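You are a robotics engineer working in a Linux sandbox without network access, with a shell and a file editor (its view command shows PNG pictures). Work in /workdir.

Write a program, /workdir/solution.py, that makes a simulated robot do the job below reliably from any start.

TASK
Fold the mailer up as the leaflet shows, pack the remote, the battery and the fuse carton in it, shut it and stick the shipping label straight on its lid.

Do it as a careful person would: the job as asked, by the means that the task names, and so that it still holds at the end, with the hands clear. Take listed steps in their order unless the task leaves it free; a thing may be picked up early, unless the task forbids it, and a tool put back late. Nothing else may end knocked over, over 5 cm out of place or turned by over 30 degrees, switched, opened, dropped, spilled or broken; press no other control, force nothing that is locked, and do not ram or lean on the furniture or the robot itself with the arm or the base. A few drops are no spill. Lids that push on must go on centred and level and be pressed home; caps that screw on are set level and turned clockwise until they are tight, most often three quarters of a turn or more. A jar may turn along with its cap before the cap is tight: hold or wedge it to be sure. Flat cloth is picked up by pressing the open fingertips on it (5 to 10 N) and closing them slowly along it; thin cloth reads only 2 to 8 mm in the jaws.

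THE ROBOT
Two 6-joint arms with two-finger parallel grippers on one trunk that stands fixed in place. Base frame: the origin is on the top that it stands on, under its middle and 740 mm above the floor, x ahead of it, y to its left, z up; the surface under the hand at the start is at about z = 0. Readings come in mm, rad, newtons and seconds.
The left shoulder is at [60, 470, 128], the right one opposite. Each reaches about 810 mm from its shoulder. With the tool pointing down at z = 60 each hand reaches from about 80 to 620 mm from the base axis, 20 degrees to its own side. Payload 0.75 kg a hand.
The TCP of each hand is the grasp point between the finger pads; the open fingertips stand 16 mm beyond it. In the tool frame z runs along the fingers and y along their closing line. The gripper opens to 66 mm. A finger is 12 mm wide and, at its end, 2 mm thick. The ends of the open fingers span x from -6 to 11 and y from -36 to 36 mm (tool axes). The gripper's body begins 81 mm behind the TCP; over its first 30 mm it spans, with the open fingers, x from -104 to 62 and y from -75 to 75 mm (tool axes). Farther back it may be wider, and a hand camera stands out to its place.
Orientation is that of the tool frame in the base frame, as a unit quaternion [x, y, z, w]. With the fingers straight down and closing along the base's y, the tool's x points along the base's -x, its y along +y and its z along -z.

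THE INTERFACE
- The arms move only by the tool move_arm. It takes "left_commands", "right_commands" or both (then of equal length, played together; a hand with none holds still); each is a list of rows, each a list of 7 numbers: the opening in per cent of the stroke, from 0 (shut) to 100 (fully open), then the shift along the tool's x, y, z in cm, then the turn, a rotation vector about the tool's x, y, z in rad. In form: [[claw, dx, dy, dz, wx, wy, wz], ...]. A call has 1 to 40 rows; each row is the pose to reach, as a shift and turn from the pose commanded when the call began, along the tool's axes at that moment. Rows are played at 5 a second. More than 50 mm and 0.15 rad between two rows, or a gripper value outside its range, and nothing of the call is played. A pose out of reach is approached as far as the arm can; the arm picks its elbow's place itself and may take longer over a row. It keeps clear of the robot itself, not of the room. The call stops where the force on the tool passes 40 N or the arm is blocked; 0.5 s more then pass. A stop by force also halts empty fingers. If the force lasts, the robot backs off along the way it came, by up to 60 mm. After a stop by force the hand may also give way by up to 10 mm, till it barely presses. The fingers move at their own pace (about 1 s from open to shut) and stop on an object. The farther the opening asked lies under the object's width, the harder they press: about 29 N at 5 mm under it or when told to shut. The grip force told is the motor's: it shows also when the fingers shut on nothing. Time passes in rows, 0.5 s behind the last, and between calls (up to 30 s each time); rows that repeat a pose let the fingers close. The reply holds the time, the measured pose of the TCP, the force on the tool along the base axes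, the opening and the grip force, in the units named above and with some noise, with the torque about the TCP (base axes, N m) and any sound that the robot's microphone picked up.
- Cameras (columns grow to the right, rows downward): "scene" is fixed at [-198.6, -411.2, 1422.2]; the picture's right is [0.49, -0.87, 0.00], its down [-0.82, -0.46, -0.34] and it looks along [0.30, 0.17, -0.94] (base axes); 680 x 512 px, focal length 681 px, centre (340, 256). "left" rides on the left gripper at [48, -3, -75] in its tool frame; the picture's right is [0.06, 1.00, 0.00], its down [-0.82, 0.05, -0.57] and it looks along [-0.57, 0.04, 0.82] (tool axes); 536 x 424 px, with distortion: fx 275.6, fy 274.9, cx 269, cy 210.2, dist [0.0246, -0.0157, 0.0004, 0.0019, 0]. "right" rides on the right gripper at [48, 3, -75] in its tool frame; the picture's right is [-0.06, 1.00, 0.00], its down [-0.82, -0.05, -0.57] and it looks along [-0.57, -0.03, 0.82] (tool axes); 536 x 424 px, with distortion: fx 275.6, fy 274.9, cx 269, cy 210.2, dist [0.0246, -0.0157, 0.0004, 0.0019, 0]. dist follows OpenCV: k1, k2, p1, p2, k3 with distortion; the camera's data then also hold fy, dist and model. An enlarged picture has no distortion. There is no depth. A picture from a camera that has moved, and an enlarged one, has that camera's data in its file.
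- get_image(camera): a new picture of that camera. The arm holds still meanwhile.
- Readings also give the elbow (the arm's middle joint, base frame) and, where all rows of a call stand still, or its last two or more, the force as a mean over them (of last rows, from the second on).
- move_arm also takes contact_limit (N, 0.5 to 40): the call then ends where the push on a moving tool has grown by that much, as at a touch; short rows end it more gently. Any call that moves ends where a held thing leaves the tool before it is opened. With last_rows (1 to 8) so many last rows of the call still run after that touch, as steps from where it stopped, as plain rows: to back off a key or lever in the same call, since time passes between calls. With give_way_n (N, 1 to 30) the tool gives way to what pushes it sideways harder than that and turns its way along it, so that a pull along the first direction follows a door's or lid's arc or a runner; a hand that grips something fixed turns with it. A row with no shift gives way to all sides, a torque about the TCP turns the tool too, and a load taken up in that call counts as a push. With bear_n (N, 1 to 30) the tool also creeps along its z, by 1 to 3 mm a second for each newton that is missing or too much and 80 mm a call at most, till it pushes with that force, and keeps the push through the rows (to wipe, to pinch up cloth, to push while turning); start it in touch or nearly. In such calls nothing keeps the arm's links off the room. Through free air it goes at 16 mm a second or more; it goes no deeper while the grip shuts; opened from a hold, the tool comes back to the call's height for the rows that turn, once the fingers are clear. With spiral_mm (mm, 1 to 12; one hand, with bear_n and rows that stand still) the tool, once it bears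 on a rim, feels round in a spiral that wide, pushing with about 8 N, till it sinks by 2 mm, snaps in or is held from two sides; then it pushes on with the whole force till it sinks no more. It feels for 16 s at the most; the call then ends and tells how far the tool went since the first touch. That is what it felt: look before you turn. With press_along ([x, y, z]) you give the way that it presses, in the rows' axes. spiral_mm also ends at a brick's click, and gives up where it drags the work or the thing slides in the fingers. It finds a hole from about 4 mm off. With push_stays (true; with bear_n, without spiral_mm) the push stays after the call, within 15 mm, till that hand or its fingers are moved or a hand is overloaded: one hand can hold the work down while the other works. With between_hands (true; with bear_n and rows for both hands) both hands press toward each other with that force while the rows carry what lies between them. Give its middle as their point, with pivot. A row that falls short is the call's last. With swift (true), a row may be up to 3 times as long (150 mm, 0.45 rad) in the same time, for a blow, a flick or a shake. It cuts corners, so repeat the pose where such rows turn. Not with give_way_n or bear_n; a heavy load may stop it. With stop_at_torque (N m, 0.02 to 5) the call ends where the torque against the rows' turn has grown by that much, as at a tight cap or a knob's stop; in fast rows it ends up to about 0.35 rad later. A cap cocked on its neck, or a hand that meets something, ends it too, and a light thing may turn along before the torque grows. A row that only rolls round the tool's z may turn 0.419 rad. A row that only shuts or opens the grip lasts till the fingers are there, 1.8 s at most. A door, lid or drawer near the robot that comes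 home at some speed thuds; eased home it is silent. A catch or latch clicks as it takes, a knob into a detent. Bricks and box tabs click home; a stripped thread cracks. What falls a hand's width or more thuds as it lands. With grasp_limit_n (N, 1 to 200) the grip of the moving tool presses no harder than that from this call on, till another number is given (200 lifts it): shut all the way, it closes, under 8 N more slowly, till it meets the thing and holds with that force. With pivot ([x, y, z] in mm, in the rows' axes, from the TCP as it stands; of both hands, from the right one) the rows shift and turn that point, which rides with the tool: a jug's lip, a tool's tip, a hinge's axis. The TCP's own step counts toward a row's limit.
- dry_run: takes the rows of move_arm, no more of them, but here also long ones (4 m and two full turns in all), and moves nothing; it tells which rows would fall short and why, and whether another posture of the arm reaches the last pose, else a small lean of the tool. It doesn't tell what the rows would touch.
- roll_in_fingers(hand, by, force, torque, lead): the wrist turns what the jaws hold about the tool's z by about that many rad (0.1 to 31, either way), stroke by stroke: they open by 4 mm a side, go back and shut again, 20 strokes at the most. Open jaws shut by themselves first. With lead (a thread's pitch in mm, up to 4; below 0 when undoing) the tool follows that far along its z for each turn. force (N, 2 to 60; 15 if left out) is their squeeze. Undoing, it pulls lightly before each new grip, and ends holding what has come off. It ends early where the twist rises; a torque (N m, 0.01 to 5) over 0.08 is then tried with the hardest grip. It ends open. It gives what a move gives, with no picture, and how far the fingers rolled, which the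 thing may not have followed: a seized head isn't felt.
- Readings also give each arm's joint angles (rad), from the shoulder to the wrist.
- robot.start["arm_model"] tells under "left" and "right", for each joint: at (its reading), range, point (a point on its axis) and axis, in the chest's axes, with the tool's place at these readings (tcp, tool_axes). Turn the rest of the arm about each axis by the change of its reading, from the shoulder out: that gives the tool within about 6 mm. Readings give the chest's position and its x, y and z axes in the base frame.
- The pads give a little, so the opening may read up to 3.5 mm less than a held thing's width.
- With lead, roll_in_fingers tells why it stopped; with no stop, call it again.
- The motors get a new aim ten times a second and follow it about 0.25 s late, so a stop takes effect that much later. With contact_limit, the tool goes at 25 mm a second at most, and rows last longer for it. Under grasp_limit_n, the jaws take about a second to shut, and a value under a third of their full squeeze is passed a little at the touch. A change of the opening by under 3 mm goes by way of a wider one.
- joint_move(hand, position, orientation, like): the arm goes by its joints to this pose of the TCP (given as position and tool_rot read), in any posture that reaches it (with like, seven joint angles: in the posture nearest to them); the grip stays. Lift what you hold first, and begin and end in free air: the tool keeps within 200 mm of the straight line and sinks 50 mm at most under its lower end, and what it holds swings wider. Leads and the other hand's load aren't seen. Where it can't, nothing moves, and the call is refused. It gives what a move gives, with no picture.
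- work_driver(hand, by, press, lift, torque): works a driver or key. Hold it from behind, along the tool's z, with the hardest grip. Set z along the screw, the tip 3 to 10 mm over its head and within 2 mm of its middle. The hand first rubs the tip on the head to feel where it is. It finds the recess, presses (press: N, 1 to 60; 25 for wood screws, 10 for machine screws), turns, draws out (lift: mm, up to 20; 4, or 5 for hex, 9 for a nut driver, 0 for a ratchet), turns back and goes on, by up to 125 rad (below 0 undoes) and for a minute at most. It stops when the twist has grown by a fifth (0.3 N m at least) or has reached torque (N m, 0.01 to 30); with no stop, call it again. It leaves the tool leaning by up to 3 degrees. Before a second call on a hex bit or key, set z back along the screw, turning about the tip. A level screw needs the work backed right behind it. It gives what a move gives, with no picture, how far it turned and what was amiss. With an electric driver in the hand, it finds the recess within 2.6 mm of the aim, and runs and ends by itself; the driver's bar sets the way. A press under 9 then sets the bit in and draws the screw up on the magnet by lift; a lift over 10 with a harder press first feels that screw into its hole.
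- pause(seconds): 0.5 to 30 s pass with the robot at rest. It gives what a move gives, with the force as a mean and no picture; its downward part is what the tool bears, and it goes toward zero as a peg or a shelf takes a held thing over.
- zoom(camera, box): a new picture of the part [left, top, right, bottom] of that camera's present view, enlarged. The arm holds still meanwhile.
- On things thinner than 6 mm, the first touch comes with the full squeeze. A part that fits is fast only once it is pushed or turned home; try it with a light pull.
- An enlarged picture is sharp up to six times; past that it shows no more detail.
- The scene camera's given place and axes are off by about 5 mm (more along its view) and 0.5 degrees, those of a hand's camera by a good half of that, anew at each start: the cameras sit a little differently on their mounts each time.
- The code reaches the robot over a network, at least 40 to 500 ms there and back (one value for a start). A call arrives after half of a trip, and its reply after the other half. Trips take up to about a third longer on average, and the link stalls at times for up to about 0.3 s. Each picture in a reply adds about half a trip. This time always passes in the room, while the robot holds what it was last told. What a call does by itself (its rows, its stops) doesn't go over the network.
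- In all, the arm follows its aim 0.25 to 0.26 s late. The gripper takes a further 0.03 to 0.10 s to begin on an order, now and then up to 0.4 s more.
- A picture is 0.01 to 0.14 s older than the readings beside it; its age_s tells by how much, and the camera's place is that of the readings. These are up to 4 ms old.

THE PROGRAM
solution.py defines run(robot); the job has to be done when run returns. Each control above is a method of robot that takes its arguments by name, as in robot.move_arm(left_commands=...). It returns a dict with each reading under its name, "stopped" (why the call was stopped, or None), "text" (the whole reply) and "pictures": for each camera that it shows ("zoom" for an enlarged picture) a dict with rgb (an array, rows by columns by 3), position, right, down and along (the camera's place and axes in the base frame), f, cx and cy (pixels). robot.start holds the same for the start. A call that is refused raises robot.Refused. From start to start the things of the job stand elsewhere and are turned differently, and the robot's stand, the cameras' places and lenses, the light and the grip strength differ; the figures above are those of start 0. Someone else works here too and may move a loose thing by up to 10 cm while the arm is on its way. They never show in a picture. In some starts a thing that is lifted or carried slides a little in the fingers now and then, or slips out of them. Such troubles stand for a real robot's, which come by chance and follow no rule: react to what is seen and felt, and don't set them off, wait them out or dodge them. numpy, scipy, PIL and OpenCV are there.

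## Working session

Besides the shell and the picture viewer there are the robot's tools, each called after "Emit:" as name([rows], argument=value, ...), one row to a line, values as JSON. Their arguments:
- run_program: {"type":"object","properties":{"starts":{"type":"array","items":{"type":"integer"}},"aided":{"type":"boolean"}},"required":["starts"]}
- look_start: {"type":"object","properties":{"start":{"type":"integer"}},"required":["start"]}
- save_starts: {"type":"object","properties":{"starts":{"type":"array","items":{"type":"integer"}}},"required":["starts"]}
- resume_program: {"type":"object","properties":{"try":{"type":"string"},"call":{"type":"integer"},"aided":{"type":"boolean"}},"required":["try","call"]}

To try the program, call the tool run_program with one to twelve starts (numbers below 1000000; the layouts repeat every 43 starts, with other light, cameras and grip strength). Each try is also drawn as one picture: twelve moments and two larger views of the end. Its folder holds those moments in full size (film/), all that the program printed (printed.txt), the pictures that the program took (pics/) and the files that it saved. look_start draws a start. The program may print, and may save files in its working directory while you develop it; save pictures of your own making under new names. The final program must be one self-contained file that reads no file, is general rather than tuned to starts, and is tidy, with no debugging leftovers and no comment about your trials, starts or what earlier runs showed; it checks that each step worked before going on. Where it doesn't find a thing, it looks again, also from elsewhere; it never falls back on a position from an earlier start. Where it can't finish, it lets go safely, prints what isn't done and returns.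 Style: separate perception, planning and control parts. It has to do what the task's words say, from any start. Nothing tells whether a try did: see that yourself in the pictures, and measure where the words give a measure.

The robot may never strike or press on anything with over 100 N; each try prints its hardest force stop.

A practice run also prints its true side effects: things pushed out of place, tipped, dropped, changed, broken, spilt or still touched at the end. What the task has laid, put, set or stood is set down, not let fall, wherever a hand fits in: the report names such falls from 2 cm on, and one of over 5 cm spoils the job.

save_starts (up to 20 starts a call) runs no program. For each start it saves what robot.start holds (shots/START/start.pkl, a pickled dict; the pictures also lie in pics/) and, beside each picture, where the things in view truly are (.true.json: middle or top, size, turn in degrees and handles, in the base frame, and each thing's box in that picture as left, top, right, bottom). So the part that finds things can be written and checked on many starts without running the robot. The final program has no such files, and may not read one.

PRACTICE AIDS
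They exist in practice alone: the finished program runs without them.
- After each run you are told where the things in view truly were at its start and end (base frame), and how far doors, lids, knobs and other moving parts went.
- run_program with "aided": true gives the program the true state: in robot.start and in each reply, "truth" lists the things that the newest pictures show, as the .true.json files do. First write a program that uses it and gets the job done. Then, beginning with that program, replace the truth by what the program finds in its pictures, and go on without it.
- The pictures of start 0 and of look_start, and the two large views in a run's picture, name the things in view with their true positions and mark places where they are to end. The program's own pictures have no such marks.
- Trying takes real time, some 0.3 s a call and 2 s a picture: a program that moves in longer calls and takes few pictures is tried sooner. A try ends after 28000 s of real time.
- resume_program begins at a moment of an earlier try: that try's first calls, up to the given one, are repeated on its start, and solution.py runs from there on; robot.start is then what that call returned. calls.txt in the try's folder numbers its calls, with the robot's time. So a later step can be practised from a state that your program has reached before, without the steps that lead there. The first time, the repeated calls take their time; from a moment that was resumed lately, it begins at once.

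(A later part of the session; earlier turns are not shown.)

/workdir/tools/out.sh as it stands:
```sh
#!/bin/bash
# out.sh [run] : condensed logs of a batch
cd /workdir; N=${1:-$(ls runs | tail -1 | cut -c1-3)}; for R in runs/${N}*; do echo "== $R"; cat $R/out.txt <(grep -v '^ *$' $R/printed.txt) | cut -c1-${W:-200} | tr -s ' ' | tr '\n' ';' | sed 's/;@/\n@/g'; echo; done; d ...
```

Emit:
run_program(starts=[0,2,5,7,13,22,37,39], aided=true)

```text
start 0: the program ran to its end; ended at 19 s after 17 calls; force stops 0; side effects: none; picture: runs/032_start0/film.png
truly, at the start (base frame, mm): mailer middle [290.0, -92.0, 2.0], turned 45.0 degrees; remote middle [264.0, 201.0, 8.0], turned -106.0 degrees; mailer inside top [287.0, -89.0, 3.0], turned 45.0 degrees; battery middle [27.0, 209.0, 8.0], turned 26.0 degrees; fuse carton middle [316.0, 294.0, 8.0], turned 125.0 degrees; shipping label middle [231.0, -466.0, 75.0], turned -107.0 degrees; mailer right back ear middle [309.0, 60.0, 2.0], turned to 0.0 degrees (shut 90.0, open 0.0); mailer right lid wing middle [236.0, 121.0, 2.0], turned to 0.0 degrees (shut 90.0, open 0.0); mailer right wall top middle [411.0, 31.0, 2.0], turned to 0.0 degrees (shut 90.0, open 0.0); mailer right inner wall middle [438.0, 59.0, 2.0], turned to 0.0 degrees (shut 90.0, open 0.0); mailer right outer wall middle [384.0, 4.0, 2.0], turned to -0.0 degrees (shut 90.0, open 0.0); mailer front wall middle [357.0, -158.0, 2.0], turned to 0.0 degrees (shut 90.0, open 0.0); mailer right front ear middle [441.0, -71.0, 2.0], turned to -0.0 degrees (shut 90.0, open 0.0); mailer back wall middle [223.0, -25.0, 2.0], turned to -0.0 degrees (shut 90.0, open 0.0); mailer left front ear middle [271.0, -244.0, 2.0], turned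 to -0.0 degrees (shut 90.0, open 0.0); mailer lid middle [156.0, 40.0, 2.0], turned to -0.0 degrees (shut 90.0, open 0.0)
truly, at the end (base frame, mm): mailer middle [290.0, -92.0, 2.0], turned 45.0 degrees; remote middle [264.0, 201.0, 8.0], turned -106.0 degrees; mailer inside top [287.0, -89.0, 3.0], turned 45.0 degrees; battery middle [27.0, 209.0, 8.0], turned 26.0 degrees; fuse carton middle [316.0, 294.0, 8.0], turned 125.0 degrees; shipping label middle [231.0, -466.0, 75.0], turned -107.0 degrees; mailer left front ear middle [271.0, -244.0, 2.0], turned to -0.0 degrees (shut 90.0, open 0.0); mailer front wall middle [357.0, -158.0, 2.0], turned to 0.0 degrees (shut 90.0, open 0.0); label feeder middle [272.0, -479.0, 38.0], turned -107.0 degrees; mailer left outer wall middle [196.0, -187.0, 2.0], turned to -0.0 degrees (shut 90.0, open 0.0); mailer right lid wing middle [236.0, 121.0, 2.0], turned to 0.0 degrees (shut 90.0, open 0.0); mailer left wall top middle [169.0, -215.0, 2.0], turned to 0.0 degrees (shut 90.0, open 0.0); leaflet middle [553.0, -512.0, 133.0], turned -99.0 degrees; mailer right front ear middle [441.0, -71.0, 2.0], turned to -0.0 degrees (shut 90.0, open 0.0); mailer right back ear middle [309.0, 60.0, 2.0], turned to 0.0 degrees (shut 90.0, open 0.0); mailer right inner wall middle [438.0, 59.0, 2.0], turned to 0.0 degrees (shut 90.0, open 0.0)
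truly, parts that move: mailer right back ear turns from 90 (shut) to 0 (open) degrees: 0 at the start, 0 to 0 on the way, 0 at the end; mailer right lid wing turns from 90 (shut) to 0 (open) degrees: 0 at the start, 0 to 0 on the way, 0 at the end; mailer right wall top turns from 90 (shut) to 0 (open) degrees: 0 at the start, 0 to 0 on the way, 0 at the end; mailer right inner wall turns from 90 (shut) to 0 (open) degrees: 0 at the start, 0 to 0 on the way, 0 at the end; mailer right outer wall turns from 90 (shut) to 0 (open) degrees: -0 at the start, -0 to -0 on the way, -0 at the end; mailer front wall turns from 90 (shut) to 0 (open) degrees: 0 at the start, 0 to 0 on the way, 0 at the end; mailer right front ear turns from 90 (shut) to 0 (open) degrees: -0 at the start, -0 to -0 on the way, -0 at the end; mailer back wall turns from 90 (shut) to 0 (open) degrees: -0 at the start, -0 to -0 on the way, -0 at the end
CRASH

start 2: the program ran to its end; ended at 14 s after 17 calls; force stops 0; side effects: none; picture: runs/032_start2/film.png
truly, at the start (base frame, mm): mailer middle [287.0, -5.0, 2.0], turned 161.0 degrees; remote middle [152.0, 259.0, 8.0], turned 167.0 degrees; mailer inside top [285.0, -9.0, 3.0], turned 161.0 degrees; battery middle [331.0, 201.0, 8.0], turned 122.0 degrees; fuse carton middle [355.0, 378.0, 8.0], turned -112.0 degrees; shipping label middle [232.0, -490.0, 75.0], turned -55.0 degrees; mailer back wall middle [255.0, -94.0, 2.0], turned to -0.0 degrees (shut 90.0, open 0.0); mailer lid middle [225.0, -182.0, 2.0], turned to -0.0 degrees (shut 90.0, open 0.0); mailer left back ear middle [371.0, -133.0, 2.0], turned to 0.0 degrees (shut 90.0, open 0.0); mailer right back ear middle [141.0, -53.0, 2.0], turned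 to 0.0 degrees (shut 90.0, open 0.0); mailer front wall middle [318.0, 84.0, 2.0], turned to 0.0 degrees (shut 90.0, open 0.0); mailer left lid wing middle [332.0, -219.0, 2.0], turned to 0.0 degrees (shut 90.0, open 0.0); mailer left outer wall middle [413.0, -49.0, 2.0], turned to -0.0 degrees (shut 90.0, open 0.0); mailer right lid wing middle [118.0, -144.0, 2.0], turned to 0.0 degrees (shut 90.0, open 0.0); mailer right outer wall middle [160.0, 39.0, 2.0], turned to -0.0 degrees (shut 90.0, open 0.0); mailer left wall top middle [450.0, -62.0, 2.0], turned to 0.0 degrees (shut 90.0, open 0.0)
truly, at the end (base frame, mm): mailer middle [287.0, -5.0, 2.0], turned 161.0 degrees; remote middle [152.0, 259.0, 8.0], turned 167.0 degrees; mailer inside top [285.0, -9.0, 3.0], turned 161.0 degrees; battery middle [331.0, 201.0, 8.0], turned 122.0 degrees; fuse carton middle [355.0, 378.0, 8.0], turned -112.0 degrees; shipping label middle [232.0, -490.0, 75.0], turned -55.0 degrees; mailer left lid wing middle [332.0, -219.0, 2.0], turned to 0.0 degrees (shut 90.0, open 0.0); mailer left back ear middle [371.0, -133.0, 2.0], turned to 0.0 degrees (shut 90.0, open 0.0); label feeder middle [267.0, -465.0, 38.0], turned -55.0 degrees; mailer lid middle [225.0, -182.0, 2.0], turned to -0.0 degrees (shut 90.0, open 0.0); mailer tuck flap middle [196.0, -266.0, 2.0], turned to -0.0 degrees (shut 90.0, open 0.0); mailer front wall middle [318.0, 84.0, 2.0], turned to 0.0 degrees (shut 90.0, open 0.0); mailer back wall middle [255.0, -94.0, 2.0], turned to -0.0 degrees (shut 90.0, open 0.0); mailer left wall top middle [450.0, -62.0, 2.0], turned to 0.0 degrees (shut 90.0, open 0.0); mailer left outer wall middle [413.0, -49.0, 2.0], turned to -0.0 degrees (shut 90.0, open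 0.0); leaflet middle [591.0, -482.0, 133.0], turned -100.0 degrees
truly, parts that move: mailer back wall turns from 90 (shut) to 0 (open) degrees: -0 at the start, -0 to -0 on the way, -0 at the end; mailer lid turns from 90 (shut) to 0 (open) degrees: -0 at the start, -0 to -0 on the way, -0 at the end; mailer left back ear turns from 90 (shut) to 0 (open) degrees: 0 at the start, 0 to 0 on the way, 0 at the end; mailer right back ear turns from 90 (shut) to 0 (open) degrees: 0 at the start, 0 to 0 on the way, 0 at the end; mailer front wall turns from 90 (shut) to 0 (open) degrees: 0 at the start, 0 to 0 on the way, 0 at the end; mailer left lid wing turns from 90 (shut) to 0 (open) degrees: 0 at the start, 0 to 0 on the way, 0 at the end; mailer left outer wall turns from 90 (shut) to 0 (open) degrees: -0 at the start, -0 to -0 on the way, -0 at the end; mailer right lid wing turns from 90 (shut) to 0 (open) degrees: 0 at the start, 0 to 0 on the way, 0 at the end
CRASH

start 5: the program ran to its end; ended at 19 s after 17 calls; force stops 0; side effects: none; picture: runs/032_start5/film.png
truly, at the start (base frame, mm): mailer middle [178.0, -126.0, 2.0], turned 152.0 degrees; remote middle [367.0, -450.0, 8.0], turned 20.0 degrees; mailer inside top [176.0, -130.0, 3.0], turned 152.0 degrees; battery middle [232.0, -427.0, 8.0], turned -34.0 degrees; fuse carton middle [633.0, -272.0, 8.0], turned 61.0 degrees; shipping label middle [38.0, 272.0, 75.0], turned 166.0 degrees; mailer front wall middle [222.0, -43.0, 2.0], turned to 0.0 degrees (shut 90.0, open 0.0); mailer left front ear middle [329.0, -102.0, 2.0], turned to -0.0 degrees (shut 90.0, open 0.0); mailer right front ear middle [115.0, 13.0, 2.0], turned to -0.0 degrees (shut 90.0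, open 0.0); mailer left outer wall middle [296.0, -190.0, 2.0], turned to -0.0 degrees (shut 90.0, open 0.0); mailer left wall top middle [330.0, -208.0, 2.0], turned to 0.0 degrees (shut 90.0, open 0.0); mailer left lid wing middle [189.0, -345.0, 2.0], turned to 0.0 degrees (shut 90.0, open 0.0); mailer left back ear middle [241.0, -266.0, 2.0], turned to 0.0 degrees (shut 90.0, open 0.0); mailer left inner wall middle [364.0, -226.0, 2.0], turned to 0.0 degrees (shut 90.0, open 0.0); mailer right outer wall middle [59.0, -63.0, 2.0], turned to -0.0 degrees (shut 90.0, open 0.0); mailer back wall middle [133.0, -210.0, 2.0], turned to -0.0 degrees (shut 90.0, open 0.0)
truly, at the end (base frame, mm): mailer middle [178.0, -126.0, 2.0], turned 152.0 degrees; remote middle [367.0, -450.0, 8.0], turned 20.0 degrees; mailer inside top [176.0, -130.0, 3.0], turned 152.0 degrees; battery middle [232.0, -427.0, 8.0], turned -34.0 degrees; fuse carton middle [633.0, -272.0, 8.0], turned 61.0 degrees; shipping label middle [38.0, 272.0, 75.0], turned 166.0 degrees; mailer left inner wall middle [364.0, -226.0, 2.0], turned to 0.0 degrees (shut 90.0, open 0.0); mailer left wall top middle [330.0, -208.0, 2.0], turned to 0.0 degrees (shut 90.0, open 0.0); mailer left outer wall middle [296.0, -190.0, 2.0], turned to -0.0 degrees (shut 90.0, open 0.0); mailer left back ear middle [241.0, -266.0, 2.0], turned to 0.0 degrees (shut 90.0, open 0.0); mailer left front ear middle [329.0, -102.0, 2.0], turned to -0.0 degrees (shut 90.0, open 0.0); mailer left lid wing middle [189.0, -345.0, 2.0], turned to 0.0 degrees (shut 90.0, open 0.0); mailer back wall middle [133.0, -210.0, 2.0], turned to -0.0 degrees (shut 90.0, open 0.0); mailer front wall middle [222.0, -43.0, 2.0], turned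 to 0.0 degrees (shut 90.0, open 0.0); mailer lid middle [89.0, -292.0, 2.0], turned to -0.0 degrees (shut 90.0, open 0.0); label feeder middle [28.0, 230.0, 38.0], turned 166.0 degrees
truly, parts that move: mailer front wall turns from 90 (shut) to 0 (open) degrees: 0 at the start, 0 to 0 on the way, 0 at the end; mailer left front ear turns from 90 (shut) to 0 (open) degrees: -0 at the start, -0 to -0 on the way, -0 at the end; mailer right front ear turns from 90 (shut) to 0 (open) degrees: -0 at the start, -0 to -0 on the way, -0 at the end; mailer left outer wall turns from 90 (shut) to 0 (open) degrees: -0 at the start, -0 to -0 on the way, -0 at the end; mailer left wall top turns from 90 (shut) to 0 (open) degrees: 0 at the start, 0 to 0 on the way, 0 at the end; mailer left lid wing turns from 90 (shut) to 0 (open) degrees: 0 at the start, 0 to 0 on the way, 0 at the end; mailer left back ear turns from 90 (shut) to 0 (open) degrees: 0 at the start, 0 to 0 on the way, 0 at the end; mailer left inner wall turns from 90 (shut) to 0 (open) degrees: 0 at the start, 0 to 0 on the way, 0 at the end
CRASH

start 7: the program ran to its end; ended at 18 s after 17 calls; force stops 0; side effects: none; picture: runs/032_start7/film.png
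truly, at the start (base frame, mm): mailer middle [240.0, 69.0, 2.0], turned -101.0 degrees; remote middle [493.0, 274.0, 8.0], turned -126.0 degrees; mailer inside top [244.0, 68.0, 3.0], turned -101.0 degrees; battery middle [283.0, 412.0, 8.0], turned 12.0 degrees; fuse carton middle [461.0, 392.0, 8.0], turned -159.0 degrees; shipping label middle [121.0, -270.0, 75.0], turned -123.0 degrees; mailer back wall middle [333.0, 51.0, 2.0], turned to -0.0 degrees (shut 90.0, open 0.0); mailer right back ear middle [309.0, -68.0, 2.0], turned to 0.0 degrees (shut 90.0, open 0.0); mailer right outer wall middle [215.0, -63.0, 2.0], turned to -0.0 degrees (shut 90.0, open 0.0); mailer lid middle [424.0, 34.0, 2.0], turned to -0.0 degrees (shut 90.0, open 0.0); mailer right wall top middle [208.0, -101.0, 2.0], turned to 0.0 degrees (shut 90.0, open 0.0); mailer right lid wing middle [403.0, -77.0, 2.0], turned to 0.0 degrees (shut 90.0, open 0.0); mailer front wall middle [147.0, 87.0, 2.0], turned to 0.0 degrees (shut 90.0, open 0.0); mailer right front ear middle [126.0, -33.0, 2.0], turned to -0.0 degrees (shut 90.0, open 0.0); mailer right inner wall middle [201.0, -138.0, 2.0], turned to 0.0 degrees (shut 90.0, open 0.0); mailer left back ear middle [354.0, 171.0, 2.0], turned to 0.0 degrees (shut 90.0, open 0.0)
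truly, at the end (base frame, mm): mailer middle [240.0, 69.0, 2.0], turned -101.0 degrees; remote middle [493.0, 274.0, 8.0], turned -126.0 degrees; mailer inside top [244.0, 68.0, 3.0], turned -101.0 degrees; battery middle [283.0, 412.0, 8.0], turned 12.0 degrees; fuse carton middle [461.0, 392.0, 8.0], turned -159.0 degrees; shipping label middle [121.0, -270.0, 75.0], turned -123.0 degrees; leaflet middle [504.0, -337.0, 133.0], turned -94.0 degrees; mailer left inner wall middle [279.0, 276.0, 2.0], turned to 0.0 degrees (shut 90.0, open 0.0); mailer left back ear middle [354.0, 171.0, 2.0], turned to 0.0 degrees (shut 90.0, open 0.0); mailer left wall top middle [272.0, 239.0, 2.0], turned to 0.0 degrees (shut 90.0, open 0.0); mailer left outer wall middle [265.0, 201.0, 2.0], turned to -0.0 degrees (shut 90.0, open 0.0); mailer left lid wing middle [445.0, 146.0, 2.0], turned to 0.0 degrees (shut 90.0, open 0.0); label feeder middle [157.0, -294.0, 38.0], turned -123.0 degrees; mailer right lid wing middle [403.0, -77.0, 2.0], turned to 0.0 degrees (shut 90.0, open 0.0); mailer left front ear middle [171.0, 206.0, 2.0], turned to -0.0 degrees (shut 90.0, open 0.0); mailer right back ear middle [309.0, -68.0, 2.0], turned to 0.0 degrees (shut 90.0, open 0.0)
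truly, parts that move: mailer back wall turns from 90 (shut) to 0 (open) degrees: -0 at the start, -0 to -0 on the way, -0 at the end; mailer right back ear turns from 90 (shut) to 0 (open) degrees: 0 at the start, 0 to 0 on the way, 0 at the end; mailer right outer wall turns from 90 (shut) to 0 (open) degrees: -0 at the start, -0 to -0 on the way, -0 at the end; mailer lid turns from 90 (shut) to 0 (open) degrees: -0 at the start, -0 to -0 on the way, -0 at the end; mailer right wall top turns from 90 (shut) to 0 (open) degrees: 0 at the start, 0 to 0 on the way, 0 at the end; mailer right lid wing turns from 90 (shut) to 0 (open) degrees: 0 at the start, 0 to 0 on the way, 0 at the end; mailer front wall turns from 90 (shut) to 0 (open) degrees: 0 at the start, 0 to 0 on the way, 0 at the end; mailer right front ear turns from 90 (shut) to 0 (open) degrees: -0 at the start, -0 to -0 on the way, -0 at the end
CRASH

start 13: the program ran to its end; ended at 14 s after 17 calls; force stops 0; side effects: none; picture: runs/032_start13/film.png
truly, at the start (base frame, mm): mailer middle [183.0, 47.0, 2.0], turned -107.0 degrees; remote middle [447.0, 332.0, 8.0], turned 2.0 degrees; mailer inside top [187.0, 45.0, 3.0], turned -107.0 degrees; battery middle [196.0, 446.0, 8.0], turned -145.0 degrees; fuse carton middle [332.0, 398.0, 8.0], turned 68.0 degrees; shipping label middle [180.0, -285.0, 75.0], turned -124.0 degrees; mailer back wall middle [274.0, 18.0, 2.0], turned to -0.0 degrees (shut 90.0, open 0.0); mailer lid middle [362.0, -9.0, 2.0], turned to -0.0 degrees (shut 90.0, open 0.0); mailer right back ear middle [236.0, -97.0, 2.0], turned to 0.0 degrees (shut 90.0, open 0.0); mailer right lid wing middle [328.0, -118.0, 2.0], turned to 0.0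 degrees (shut 90.0, open 0.0); mailer left back ear middle [309.0, 135.0, 2.0], turned to 0.0 degrees (shut 90.0, open 0.0); mailer left lid wing middle [396.0, 99.0, 2.0], turned to 0.0 degrees (shut 90.0, open 0.0); mailer tuck flap middle [447.0, -36.0, 2.0], turned to -0.0 degrees (shut 90.0, open 0.0); mailer right outer wall middle [143.0, -81.0, 2.0], turned to -0.0 degrees (shut 90.0, open 0.0); mailer right wall top middle [132.0, -118.0, 2.0], turned to 0.0 degrees (shut 90.0, open 0.0); mailer left outer wall middle [223.0, 175.0, 2.0], turned to -0.0 degrees (shut 90.0, open 0.0)
truly, at the end (base frame, mm): mailer middle [183.0, 47.0, 2.0], turned -107.0 degrees; remote middle [447.0, 332.0, 8.0], turned 2.0 degrees; mailer inside top [187.0, 45.0, 3.0], turned -107.0 degrees; battery middle [196.0, 446.0, 8.0], turned -145.0 degrees; fuse carton middle [332.0, 398.0, 8.0], turned 68.0 degrees; shipping label middle [180.0, -285.0, 75.0], turned -124.0 degrees; label feeder middle [216.0, -309.0, 38.0], turned -124.0 degrees; mailer left inner wall middle [246.0, 248.0, 2.0], turned to 0.0 degrees (shut 90.0, open 0.0); mailer left wall top middle [235.0, 212.0, 2.0], turned to 0.0 degrees (shut 90.0, open 0.0); mailer left back ear middle [309.0, 135.0, 2.0], turned to 0.0 degrees (shut 90.0, open 0.0); leaflet middle [626.0, -294.0, 133.0], turned -83.0 degrees; mailer right lid wing middle [328.0, -118.0, 2.0], turned to 0.0 degrees (shut 90.0, open 0.0); mailer left lid wing middle [396.0, 99.0, 2.0], turned to 0.0 degrees (shut 90.0, open 0.0); mailer left outer wall middle [223.0, 175.0, 2.0], turned to -0.0 degrees (shut 90.0, open 0.0); mailer right back ear middle [236.0, -97.0, 2.0], turned to 0.0 degrees (shut 90.0, open 0.0); mailer left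 front ear middle [131.0, 190.0, 2.0], turned to -0.0 degrees (shut 90.0, open 0.0)
truly, parts that move: mailer back wall turns from 90 (shut) to 0 (open) degrees: -0 at the start, -0 to -0 on the way, -0 at the end; mailer lid turns from 90 (shut) to 0 (open) degrees: -0 at the start, -0 to -0 on the way, -0 at the end; mailer right back ear turns from 90 (shut) to 0 (open) degrees: 0 at the start, 0 to 0 on the way, 0 at the end; mailer right lid wing turns from 90 (shut) to 0 (open) degrees: 0 at the start, 0 to 0 on the way, 0 at the end; mailer left back ear turns from 90 (shut) to 0 (open) degrees: 0 at the start, 0 to 0 on the way, 0 at the end; mailer left lid wing turns from 90 (shut) to 0 (open) degrees: 0 at the start, 0 to 0 on the way, 0 at the end; mailer tuck flap turns from 90 (shut) to 0 (open) degrees: -0 at the start, -0 to -0 on the way, -0 at the end; mailer right outer wall turns from 90 (shut) to 0 (open) degrees: -0 at the start, -0 to -0 on the way, -0 at the end
CRASH

start 22: the program ran to its end; ended at 14 s after 17 calls; force stops 0; side effects: none; picture: runs/032_start22/film.png
truly, at the start (base frame, mm): mailer middle [288.0, 51.0, 2.0], turned -89.0 degrees; remote middle [536.0, 276.0, 8.0], turned 75.0 degrees; mailer inside top [292.0, 51.0, 3.0], turned -89.0 degrees; battery middle [314.0, 396.0, 8.0], turned -126.0 degrees; fuse carton middle [160.0, 280.0, 8.0], turned -49.0 degrees; shipping label middle [275.0, -359.0, 75.0], turned -71.0 degrees; mailer right back ear middle [384.0, -69.0, 2.0], turned to 0.0 degrees (shut 90.0, open 0.0); mailer right outer wall middle [291.0, -83.0, 2.0], turned to -0.0 degrees (shut 90.0, open 0.0); mailer right wall top middle [292.0, -122.0, 2.0], turned to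 0.0 degrees (shut 90.0, open 0.0); mailer back wall middle [383.0, 53.0, 2.0], turned to -0.0 degrees (shut 90.0, open 0.0); mailer right inner wall middle [293.0, -160.0, 2.0], turned to 0.0 degrees (shut 90.0, open 0.0); mailer right lid wing middle [478.0, -59.0, 2.0], turned to 0.0 degrees (shut 90.0, open 0.0); mailer right front ear middle [198.0, -72.0, 2.0], turned to -0.0 degrees (shut 90.0, open 0.0); mailer lid middle [476.0, 55.0, 2.0], turned to -0.0 degrees (shut 90.0, open 0.0); mailer front wall middle [194.0, 49.0, 2.0], turned to 0.0 degrees (shut 90.0, open 0.0); mailer left inner wall middle [284.0, 262.0, 2.0], turned to 0.0 degrees (shut 90.0, open 0.0)
truly, at the end (base frame, mm): mailer middle [288.0, 51.0, 2.0], turned -89.0 degrees; remote middle [536.0, 276.0, 8.0], turned 75.0 degrees; mailer inside top [292.0, 51.0, 3.0], turned -89.0 degrees; battery middle [314.0, 396.0, 8.0], turned -126.0 degrees; fuse carton middle [160.0, 280.0, 8.0], turned -49.0 degrees; shipping label middle [275.0, -359.0, 75.0], turned -71.0 degrees; label feeder middle [315.0, -345.0, 38.0], turned -71.0 degrees; mailer left inner wall middle [284.0, 262.0, 2.0], turned to 0.0 degrees (shut 90.0, open 0.0); mailer left wall top middle [285.0, 224.0, 2.0], turned to 0.0 degrees (shut 90.0, open 0.0); mailer left back ear middle [379.0, 174.0, 2.0], turned to 0.0 degrees (shut 90.0, open 0.0); mailer left outer wall middle [286.0, 185.0, 2.0], turned to -0.0 degrees (shut 90.0, open 0.0); mailer right inner wall middle [293.0, -160.0, 2.0], turned to 0.0 degrees (shut 90.0, open 0.0); mailer left lid wing middle [474.0, 168.0, 2.0], turned to 0.0 degrees (shut 90.0, open 0.0); leaflet middle [619.0, -365.0, 133.0], turned -91.0 degrees; mailer right wall top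 middle [292.0, -122.0, 2.0], turned to 0.0 degrees (shut 90.0, open 0.0); mailer left front ear middle [193.0, 170.0, 2.0], turned to -0.0 degrees (shut 90.0, open 0.0)
truly, parts that move: mailer right back ear turns from 90 (shut) to 0 (open) degrees: 0 at the start, 0 to 0 on the way, 0 at the end; mailer right outer wall turns from 90 (shut) to 0 (open) degrees: -0 at the start, -0 to -0 on the way, -0 at the end; mailer right wall top turns from 90 (shut) to 0 (open) degrees: 0 at the start, 0 to 0 on the way, 0 at the end; mailer back wall turns from 90 (shut) to 0 (open) degrees: -0 at the start, -0 to -0 on the way, -0 at the end; mailer right inner wall turns from 90 (shut) to 0 (open) degrees: 0 at the start, 0 to 0 on the way, 0 at the end; mailer right lid wing turns from 90 (shut) to 0 (open) degrees: 0 at the start, 0 to 0 on the way, 0 at the end; mailer right front ear turns from 90 (shut) to 0 (open) degrees: -0 at the start, -0 to -0 on the way, -0 at the end; mailer lid turns from 90 (shut) to 0 (open) degrees: -0 at the start, -0 to -0 on the way, -0 at the end
CRASH

start 37: the program ran to its end; ended at 18 s after 17 calls; force stops 0; side effects: none; picture: runs/032_start37/film.png
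truly, at the start (base frame, mm): mailer middle [179.0, -173.0, 2.0], turned 144.0 degrees; remote middle [497.0, -215.0, 8.0], turned 28.0 degrees; mailer inside top [176.0, -177.0, 3.0], turned 144.0 degrees; battery middle [500.0, -485.0, 8.0], turned -133.0 degrees; fuse carton middle [302.0, -454.0, 8.0], turned 156.0 degrees; shipping label middle [39.0, 200.0, 75.0], turned 140.0 degrees; mailer front wall middle [234.0, -97.0, 2.0], turned to 0.0 degrees (shut 90.0, open 0.0); mailer right front ear middle [136.0, -27.0, 2.0], turned to -0.0 degrees (shut 90.0, open 0.0); mailer left front ear middle [332.0, -170.0, 2.0], turned to -0.0 degrees (shut 90.0, open 0.0); mailer right outer wall middle [71.0, -94.0, 2.0], turned to -0.0 degrees (shut 90.0, open 0.0); mailer left outer wall middle [287.0, -252.0, 2.0], turned to -0.0 degrees (shut 90.0, open 0.0); mailer left inner wall middle [349.0, -298.0, 2.0], turned to 0.0 degrees (shut 90.0, open 0.0); mailer right wall top middle [39.0, -71.0, 2.0], turned to 0.0 degrees (shut 90.0, open 0.0); mailer left back ear middle [222.0, -320.0, 2.0], turned to 0.0 degrees (shut 90.0, open 0.0); mailer left lid wing middle [160.0, -392.0, 2.0], turned to 0.0 degrees (shut 90.0, open 0.0); mailer left wall top middle [318.0, -275.0, 2.0], turned to 0.0 degrees (shut 90.0, open 0.0)
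truly, at the end (base frame, mm): mailer middle [179.0, -173.0, 2.0], turned 144.0 degrees; remote middle [497.0, -215.0, 8.0], turned 28.0 degrees; mailer inside top [176.0, -177.0, 3.0], turned 144.0 degrees; battery middle [500.0, -485.0, 8.0], turned -133.0 degrees; fuse carton middle [302.0, -454.0, 8.0], turned 156.0 degrees; shipping label middle [39.0, 200.0, 75.0], turned 140.0 degrees; mailer left inner wall middle [349.0, -298.0, 2.0], turned to 0.0 degrees (shut 90.0, open 0.0); mailer left wall top middle [318.0, -275.0, 2.0], turned to 0.0 degrees (shut 90.0, open 0.0); mailer left outer wall middle [287.0, -252.0, 2.0], turned to -0.0 degrees (shut 90.0, open 0.0); mailer left front ear middle [332.0, -170.0, 2.0], turned to -0.0 degrees (shut 90.0, open 0.0); mailer left back ear middle [222.0, -320.0, 2.0], turned to 0.0 degrees (shut 90.0, open 0.0); mailer front wall middle [234.0, -97.0, 2.0], turned to 0.0 degrees (shut 90.0, open 0.0); mailer left lid wing middle [160.0, -392.0, 2.0], turned to 0.0 degrees (shut 90.0, open 0.0); mailer back wall middle [123.0, -250.0, 2.0], turned to -0.0 degrees (shut 90.0, open 0.0); mailer lid middle [68.0, -325.0, 2.0], turned to -0.0 degrees (shut 90.0, open 0.0); mailer right front ear middle [136.0, -27.0, 2.0], turned to -0.0 degrees (shut 90.0, open 0.0)
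truly, parts that move: mailer front wall turns from 90 (shut) to 0 (open) degrees: 0 at the start, 0 to 0 on the way, 0 at the end; mailer right front ear turns from 90 (shut) to 0 (open) degrees: -0 at the start, -0 to -0 on the way, -0 at the end; mailer left front ear turns from 90 (shut) to 0 (open) degrees: -0 at the start, -0 to -0 on the way, -0 at the end; mailer right outer wall turns from 90 (shut) to 0 (open) degrees: -0 at the start, -0 to -0 on the way, -0 at the end; mailer left outer wall turns from 90 (shut) to 0 (open) degrees: -0 at the start, -0 to -0 on the way, -0 at the end; mailer left inner wall turns from 90 (shut) to 0 (open) degrees: 0 at the start, 0 to 0 on the way, 0 at the end; mailer right wall top turns from 90 (shut) to 0 (open) degrees: 0 at the start, 0 to 0 on the way, 0 at the end; mailer left back ear turns from 90 (shut) to 0 (open) degrees: 0 at the start, 0 to 0 on the way, 0 at the end
CRASH

start 39: the program ran to its end; ended at 14 s after 17 calls; force stops 0; side effects: none; picture: runs/032_start39/film.png
truly, at the start (base frame, mm): mailer middle [392.0, 59.0, 2.0], turned 98.0 degrees; remote middle [113.0, 279.0, 8.0], turned 117.0 degrees; mailer inside top [388.0, 58.0, 3.0], turned 98.0 degrees; battery middle [229.0, 303.0, 8.0], turned 84.0 degrees; fuse carton middle [230.0, 546.0, 8.0], turned 87.0 degrees; shipping label middle [122.0, -225.0, 75.0], turned -78.0 degrees; leaflet middle [539.0, -398.0, 133.0], turned -75.0 degrees; mailer right inner wall middle [362.0, 268.0, 2.0], turned to 0.0 degrees (shut 90.0, open 0.0); mailer right wall top middle [367.0, 230.0, 2.0], turned to 0.0 degrees (shut 90.0, open 0.0); mailer right outer wall middle [373.0, 191.0, 2.0], turned to -0.0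 degrees (shut 90.0, open 0.0); mailer right back ear middle [282.0, 166.0, 2.0], turned to 0.0 degrees (shut 90.0, open 0.0); mailer right front ear middle [467.0, 192.0, 2.0], turned to -0.0 degrees (shut 90.0, open 0.0); mailer left inner wall middle [422.0, -150.0, 2.0], turned to 0.0 degrees (shut 90.0, open 0.0); label feeder middle [165.0, -216.0, 38.0], turned -78.0 degrees; mailer right lid wing middle [190.0, 144.0, 2.0], turned to 0.0 degrees (shut 90.0, open 0.0); mailer left wall top middle [416.0, -112.0, 2.0], turned to 0.0 degrees (shut 90.0, open 0.0)
truly, at the end (base frame, mm): mailer middle [392.0, 59.0, 2.0], turned 98.0 degrees; remote middle [113.0, 279.0, 8.0], turned 117.0 degrees; mailer inside top [388.0, 58.0, 3.0], turned 98.0 degrees; battery middle [229.0, 303.0, 8.0], turned 84.0 degrees; fuse carton middle [230.0, 546.0, 8.0], turned 87.0 degrees; shipping label middle [122.0, -225.0, 75.0], turned -78.0 degrees; mailer right inner wall middle [362.0, 268.0, 2.0], turned to 0.0 degrees (shut 90.0, open 0.0); mailer right wall top middle [367.0, 230.0, 2.0], turned to 0.0 degrees (shut 90.0, open 0.0); leaflet middle [539.0, -398.0, 133.0], turned -75.0 degrees; mailer right outer wall middle [373.0, 191.0, 2.0], turned to -0.0 degrees (shut 90.0, open 0.0); mailer right front ear middle [467.0, 192.0, 2.0], turned to -0.0 degrees (shut 90.0, open 0.0); mailer left inner wall middle [422.0, -150.0, 2.0], turned to 0.0 degrees (shut 90.0, open 0.0); mailer right back ear middle [282.0, 166.0, 2.0], turned to 0.0 degrees (shut 90.0, open 0.0); label feeder middle [165.0, -216.0, 38.0], turned -78.0 degrees; mailer left wall top middle [416.0, -112.0, 2.0], turned to 0.0 degrees (shut 90.0, open 0.0); mailer left outer wall middle [411.0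, -74.0, 2.0], turned to -0.0 degrees (shut 90.0, open 0.0)
truly, parts that move: mailer right inner wall turns from 90 (shut) to 0 (open) degrees: 0 at the start, 0 to 0 on the way, 0 at the end; mailer right wall top turns from 90 (shut) to 0 (open) degrees: 0 at the start, 0 to 0 on the way, 0 at the end; mailer right outer wall turns from 90 (shut) to 0 (open) degrees: -0 at the start, -0 to -0 on the way, -0 at the end; mailer right back ear turns from 90 (shut) to 0 (open) degrees: 0 at the start, 0 to 0 on the way, 0 at the end; mailer right front ear turns from 90 (shut) to 0 (open) degrees: -0 at the start, -0 to -0 on the way, -0 at the end; mailer left inner wall turns from 90 (shut) to 0 (open) degrees: 0 at the start, 0 to 0 on the way, 0 at the end; mailer right lid wing turns from 90 (shut) to 0 (open) degrees: 0 at the start, 0 to 0 on the way, 0 at the end; mailer left wall top turns from 90 (shut) to 0 (open) degrees: 0 at the start, 0 to 0 on the way, 0 at the end
CRASH
```

```bash
cd /workdir && tools/out.sh
```

```text
== runs/032_start0
calib 9 / 10 (284,-92,45.4) gauge (-5,4,0.1);survey rem err(1,-1,0.9) bat err(-2,-4,-1.1) fus err(-1,2,-5.1) lab err(2,-1,-3.1); call last):; File "solution.py", line 1913, in run; try: _run(SPY); ~~~~^^^^^; File "solution.py", line 1771, in run; stage(); ~~~~~^^; File "solution.py", line 1871, in g; if before: before(*a); ~~~~~~^^^^; File "solution.py", line 1894, in <lambda>; for _n in ('set_up', 'pack', 'stick'): wrap_call(Job, _n, (lambda r, j: say(' ', in_box())) if _n != 'set_up' else None, lambda j, n=_n: checkpoint(n)); ~~~~~~~~~~^^^; File "solution.py", line 1884, in checkpoint; del d['fixed']; pickle.dump((d, SPY.G, SPY.T), open(f'ck/{SPY.n}.pkl', 'wb')); JOB.rig.robot = robot; ~~~~~~~~~~~^^^^^^^^^^^^^^^^^^^^^^^^^^^^^^^^^^^^^^^^^^^^^^^^^^;AttributeError: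 Can't get local object 'run.<locals>.<lambda>';;END 18s real 49s ;CRASH;
== runs/032_start13
calib 10 / 10 (177,48,-107.6) gauge (1,-7,-0.2);survey rem err(-10,-24,-1.8) bat err(445,236,-59.8) fus err(1,-1,-7.8) lab err(1,-0,4.2); call last):; File "solution.py", line 1913, in run; try: _run(SPY); ~~~~^^^^^; File "solution.py", line 1771, in run; stage(); ~~~~~^^; File "solution.py", line 1871, in g; if before: before(*a); ~~~~~~^^^^; File "solution.py", line 1894, in <lambda>; for _n in ('set_up', 'pack', 'stick'): wrap_call(Job, _n, (lambda r, j: say(' ', in_box())) if _n != 'set_up' else None, lambda j, n=_n: checkpoint(n)); ~~~~~~~~~~^^^; File "solution.py", line 1884, in checkpoint; del d['fixed']; pickle.dump((d, SPY.G, SPY.T), open(f'ck/{SPY.n}.pkl', 'wb')); JOB.rig.robot = robot; ~~~~~~~~~~~^^^^^^^^^^^^^^^^^^^^^^^^^^^^^^^^^^^^^^^^^^^^^^^^^^;AttributeError: Can't get local object 'run.<locals>.<lambda>';;END 13s real 41s ;CRASH;
== runs/032_start2
calib 10 / 10 (284,-7,160.9) gauge (2,3,0.0);survey rem err(1,1,3.0) bat err(1,-0,-2.0) fus err(4,1,-8.0) lab err(1,2,-0.0); call last):; File "solution.py", line 1913, in run; try: _run(SPY); ~~~~^^^^^; File "solution.py", line 1771, in run; stage(); ~~~~~^^; File "solution.py", line 1871, in g; if before: before(*a); ~~~~~~^^^^; File "solution.py", line 1894, in <lambda>; for _n in ('set_up', 'pack', 'stick'): wrap_call(Job, _n, (lambda r, j: say(' ', in_box())) if _n != 'set_up' else None, lambda j, n=_n: checkpoint(n)); ~~~~~~~~~~^^^; File "solution.py", line 1884, in checkpoint; del d['fixed']; pickle.dump((d, SPY.G, SPY.T), open(f'ck/{SPY.n}.pkl', 'wb')); JOB.rig.robot = robot; ~~~~~~~~~~~^^^^^^^^^^^^^^^^^^^^^^^^^^^^^^^^^^^^^^^^^^^^^^^^^^;AttributeError: Can't get local object 'run.<locals>.<lambda>';;END 13s real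 43s ;CRASH;
== runs/032_start22
calib 10 / 10 (286,44,-89.6) gauge (7,-2,-0.7);survey rem err(-7,3,10.7) bat err(4,2,-3.3) fus err(1,-2,-5.3) lab err(2,-0,1.7); call last):; File "solution.py", line 1913, in run; try: _run(SPY); ~~~~^^^^^; File "solution.py", line 1771, in run; stage(); ~~~~~^^; File "solution.py", line 1871, in g; if before: before(*a); ~~~~~~^^^^; File "solution.py", line 1894, in <lambda>; for _n in ('set_up', 'pack', 'stick'): wrap_call(Job, _n, (lambda r, j: say(' ', in_box())) if _n != 'set_up' else None, lambda j, n=_n: checkpoint(n)); ~~~~~~~~~~^^^; File "solution.py", line 1884, in checkpoint; del d['fixed']; pickle.dump((d, SPY.G, SPY.T), open(f'ck/{SPY.n}.pkl', 'wb')); JOB.rig.robot = robot; ~~~~~~~~~~~^^^^^^^^^^^^^^^^^^^^^^^^^^^^^^^^^^^^^^^^^^^^^^^^^^;AttributeError: Can't get local object 'run.<locals>.<lambda>';;END 14s real 41s ;CRASH;
== runs/032_start37
calib 5 / 10 (182,-182,143.6) gauge (-8,6,-0.3);survey rem err(-3,3,2.3) bat err(-2,-4,-1.7) fus err(1,-4,-5.7) lab err(-2,3,-4.7); call last):; File "solution.py", line 1913, in run; try: _run(SPY); ~~~~^^^^^; File "solution.py", line 1771, in run; stage(); ~~~~~^^; File "solution.py", line 1871, in g; if before: before(*a); ~~~~~~^^^^; File "solution.py", line 1894, in <lambda>; for _n in ('set_up', 'pack', 'stick'): wrap_call(Job, _n, (lambda r, j: say(' ', in_box())) if _n != 'set_up' else None, lambda j, n=_n: checkpoint(n)); ~~~~~~~~~~^^^; File "solution.py", line 1884, in checkpoint; del d['fixed']; pickle.dump((d, SPY.G, SPY.T), open(f'ck/{SPY.n}.pkl', 'wb')); JOB.rig.robot = robot; ~~~~~~~~~~~^^^^^^^^^^^^^^^^^^^^^^^^^^^^^^^^^^^^^^^^^^^^^^^^^^;AttributeError: Can't get local object 'run.<locals>.<lambda>';;END 17s real 48s ;CRASH;
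== runs/032_start39
calib 10 / 10 (394,61,98.5) gauge (2,-2,0.3);survey rem err(-8,2,7.7) bat err(-1,1,0.7) fus err(-8,9,-87.3) lab err(0,2,-7.3); call last):; File "solution.py", line 1913, in run; try: _run(SPY); ~~~~^^^^^; File "solution.py", line 1771, in run; stage(); ~~~~~^^; File "solution.py", line 1871, in g; if before: before(*a); ~~~~~~^^^^; File "solution.py", line 1894, in <lambda>; for _n in ('set_up', 'pack', 'stick'): wrap_call(Job, _n, (lambda r, j: say(' ', in_box())) if _n != 'set_up' else None, lambda j, n=_n: checkpoint(n)); ~~~~~~~~~~^^^; File "solution.py", line 1884, in checkpoint; del d['fixed']; pickle.dump((d, SPY.G, SPY.T), open(f'ck/{SPY.n}.pkl', 'wb')); JOB.rig.robot = robot; ~~~~~~~~~~~^^^^^^^^^^^^^^^^^^^^^^^^^^^^^^^^^^^^^^^^^^^^^^^^^^;AttributeError: Can't get local object 'run.<locals>.<lambda>';;END 13s real 45s ;CRASH;
== runs/032_start5
calib 6 / 10 (184,-129,151.5) gauge (-7,-0,-0.3);survey rem err(1,2,-4.7) bat err(-2,1,-0.7) fus err(2,-1,-0.7) lab err(-1,-3,-0.7); call last):; File "solution.py", line 1913, in run; try: _run(SPY); ~~~~^^^^^; File "solution.py", line 1771, in run; stage(); ~~~~~^^; File "solution.py", line 1871, in g; if before: before(*a); ~~~~~~^^^^; File "solution.py", line 1894, in <lambda>; for _n in ('set_up', 'pack', 'stick'): wrap_call(Job, _n, (lambda r, j: say(' ', in_box())) if _n != 'set_up' else None, lambda j, n=_n: checkpoint(n)); ~~~~~~~~~~^^^; File "solution.py", line 1884, in checkpoint; del d['fixed']; pickle.dump((d, SPY.G, SPY.T), open(f'ck/{SPY.n}.pkl', 'wb')); JOB.rig.robot = robot; ~~~~~~~~~~~^^^^^^^^^^^^^^^^^^^^^^^^^^^^^^^^^^^^^^^^^^^^^^^^^^;AttributeError: Can't get local object 'run.<locals>.<lambda>';;END 17s real 53s ;CRASH;
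== runs/032_start7
calib 10 / 10 (248,63,-101.6) gauge (5,9,-0.8);survey rem err(5,-1,-8.2) bat err(-1,-9,-1.2) fus err(8,17,-80.2) lab err(1,1,3.8); call last):; File "solution.py", line 1913, in run; try: _run(SPY); ~~~~^^^^^; File "solution.py", line 1771, in run; stage(); ~~~~~^^; File "solution.py", line 1871, in g; if before: before(*a); ~~~~~~^^^^; File "solution.py", line 1894, in <lambda>; for _n in ('set_up', 'pack', 'stick'): wrap_call(Job, _n, (lambda r, j: say(' ', in_box())) if _n != 'set_up' else None, lambda j, n=_n: checkpoint(n)); ~~~~~~~~~~^^^; File "solution.py", line 1884, in checkpoint; del d['fixed']; pickle.dump((d, SPY.G, SPY.T), open(f'ck/{SPY.n}.pkl', 'wb')); JOB.rig.robot = robot; ~~~~~~~~~~~^^^^^^^^^^^^^^^^^^^^^^^^^^^^^^^^^^^^^^^^^^^^^^^^^^;AttributeError: Can't get local object 'run.<locals>.<lambda>';;END 16s real 51s ;CRASH;
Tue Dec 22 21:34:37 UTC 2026
```

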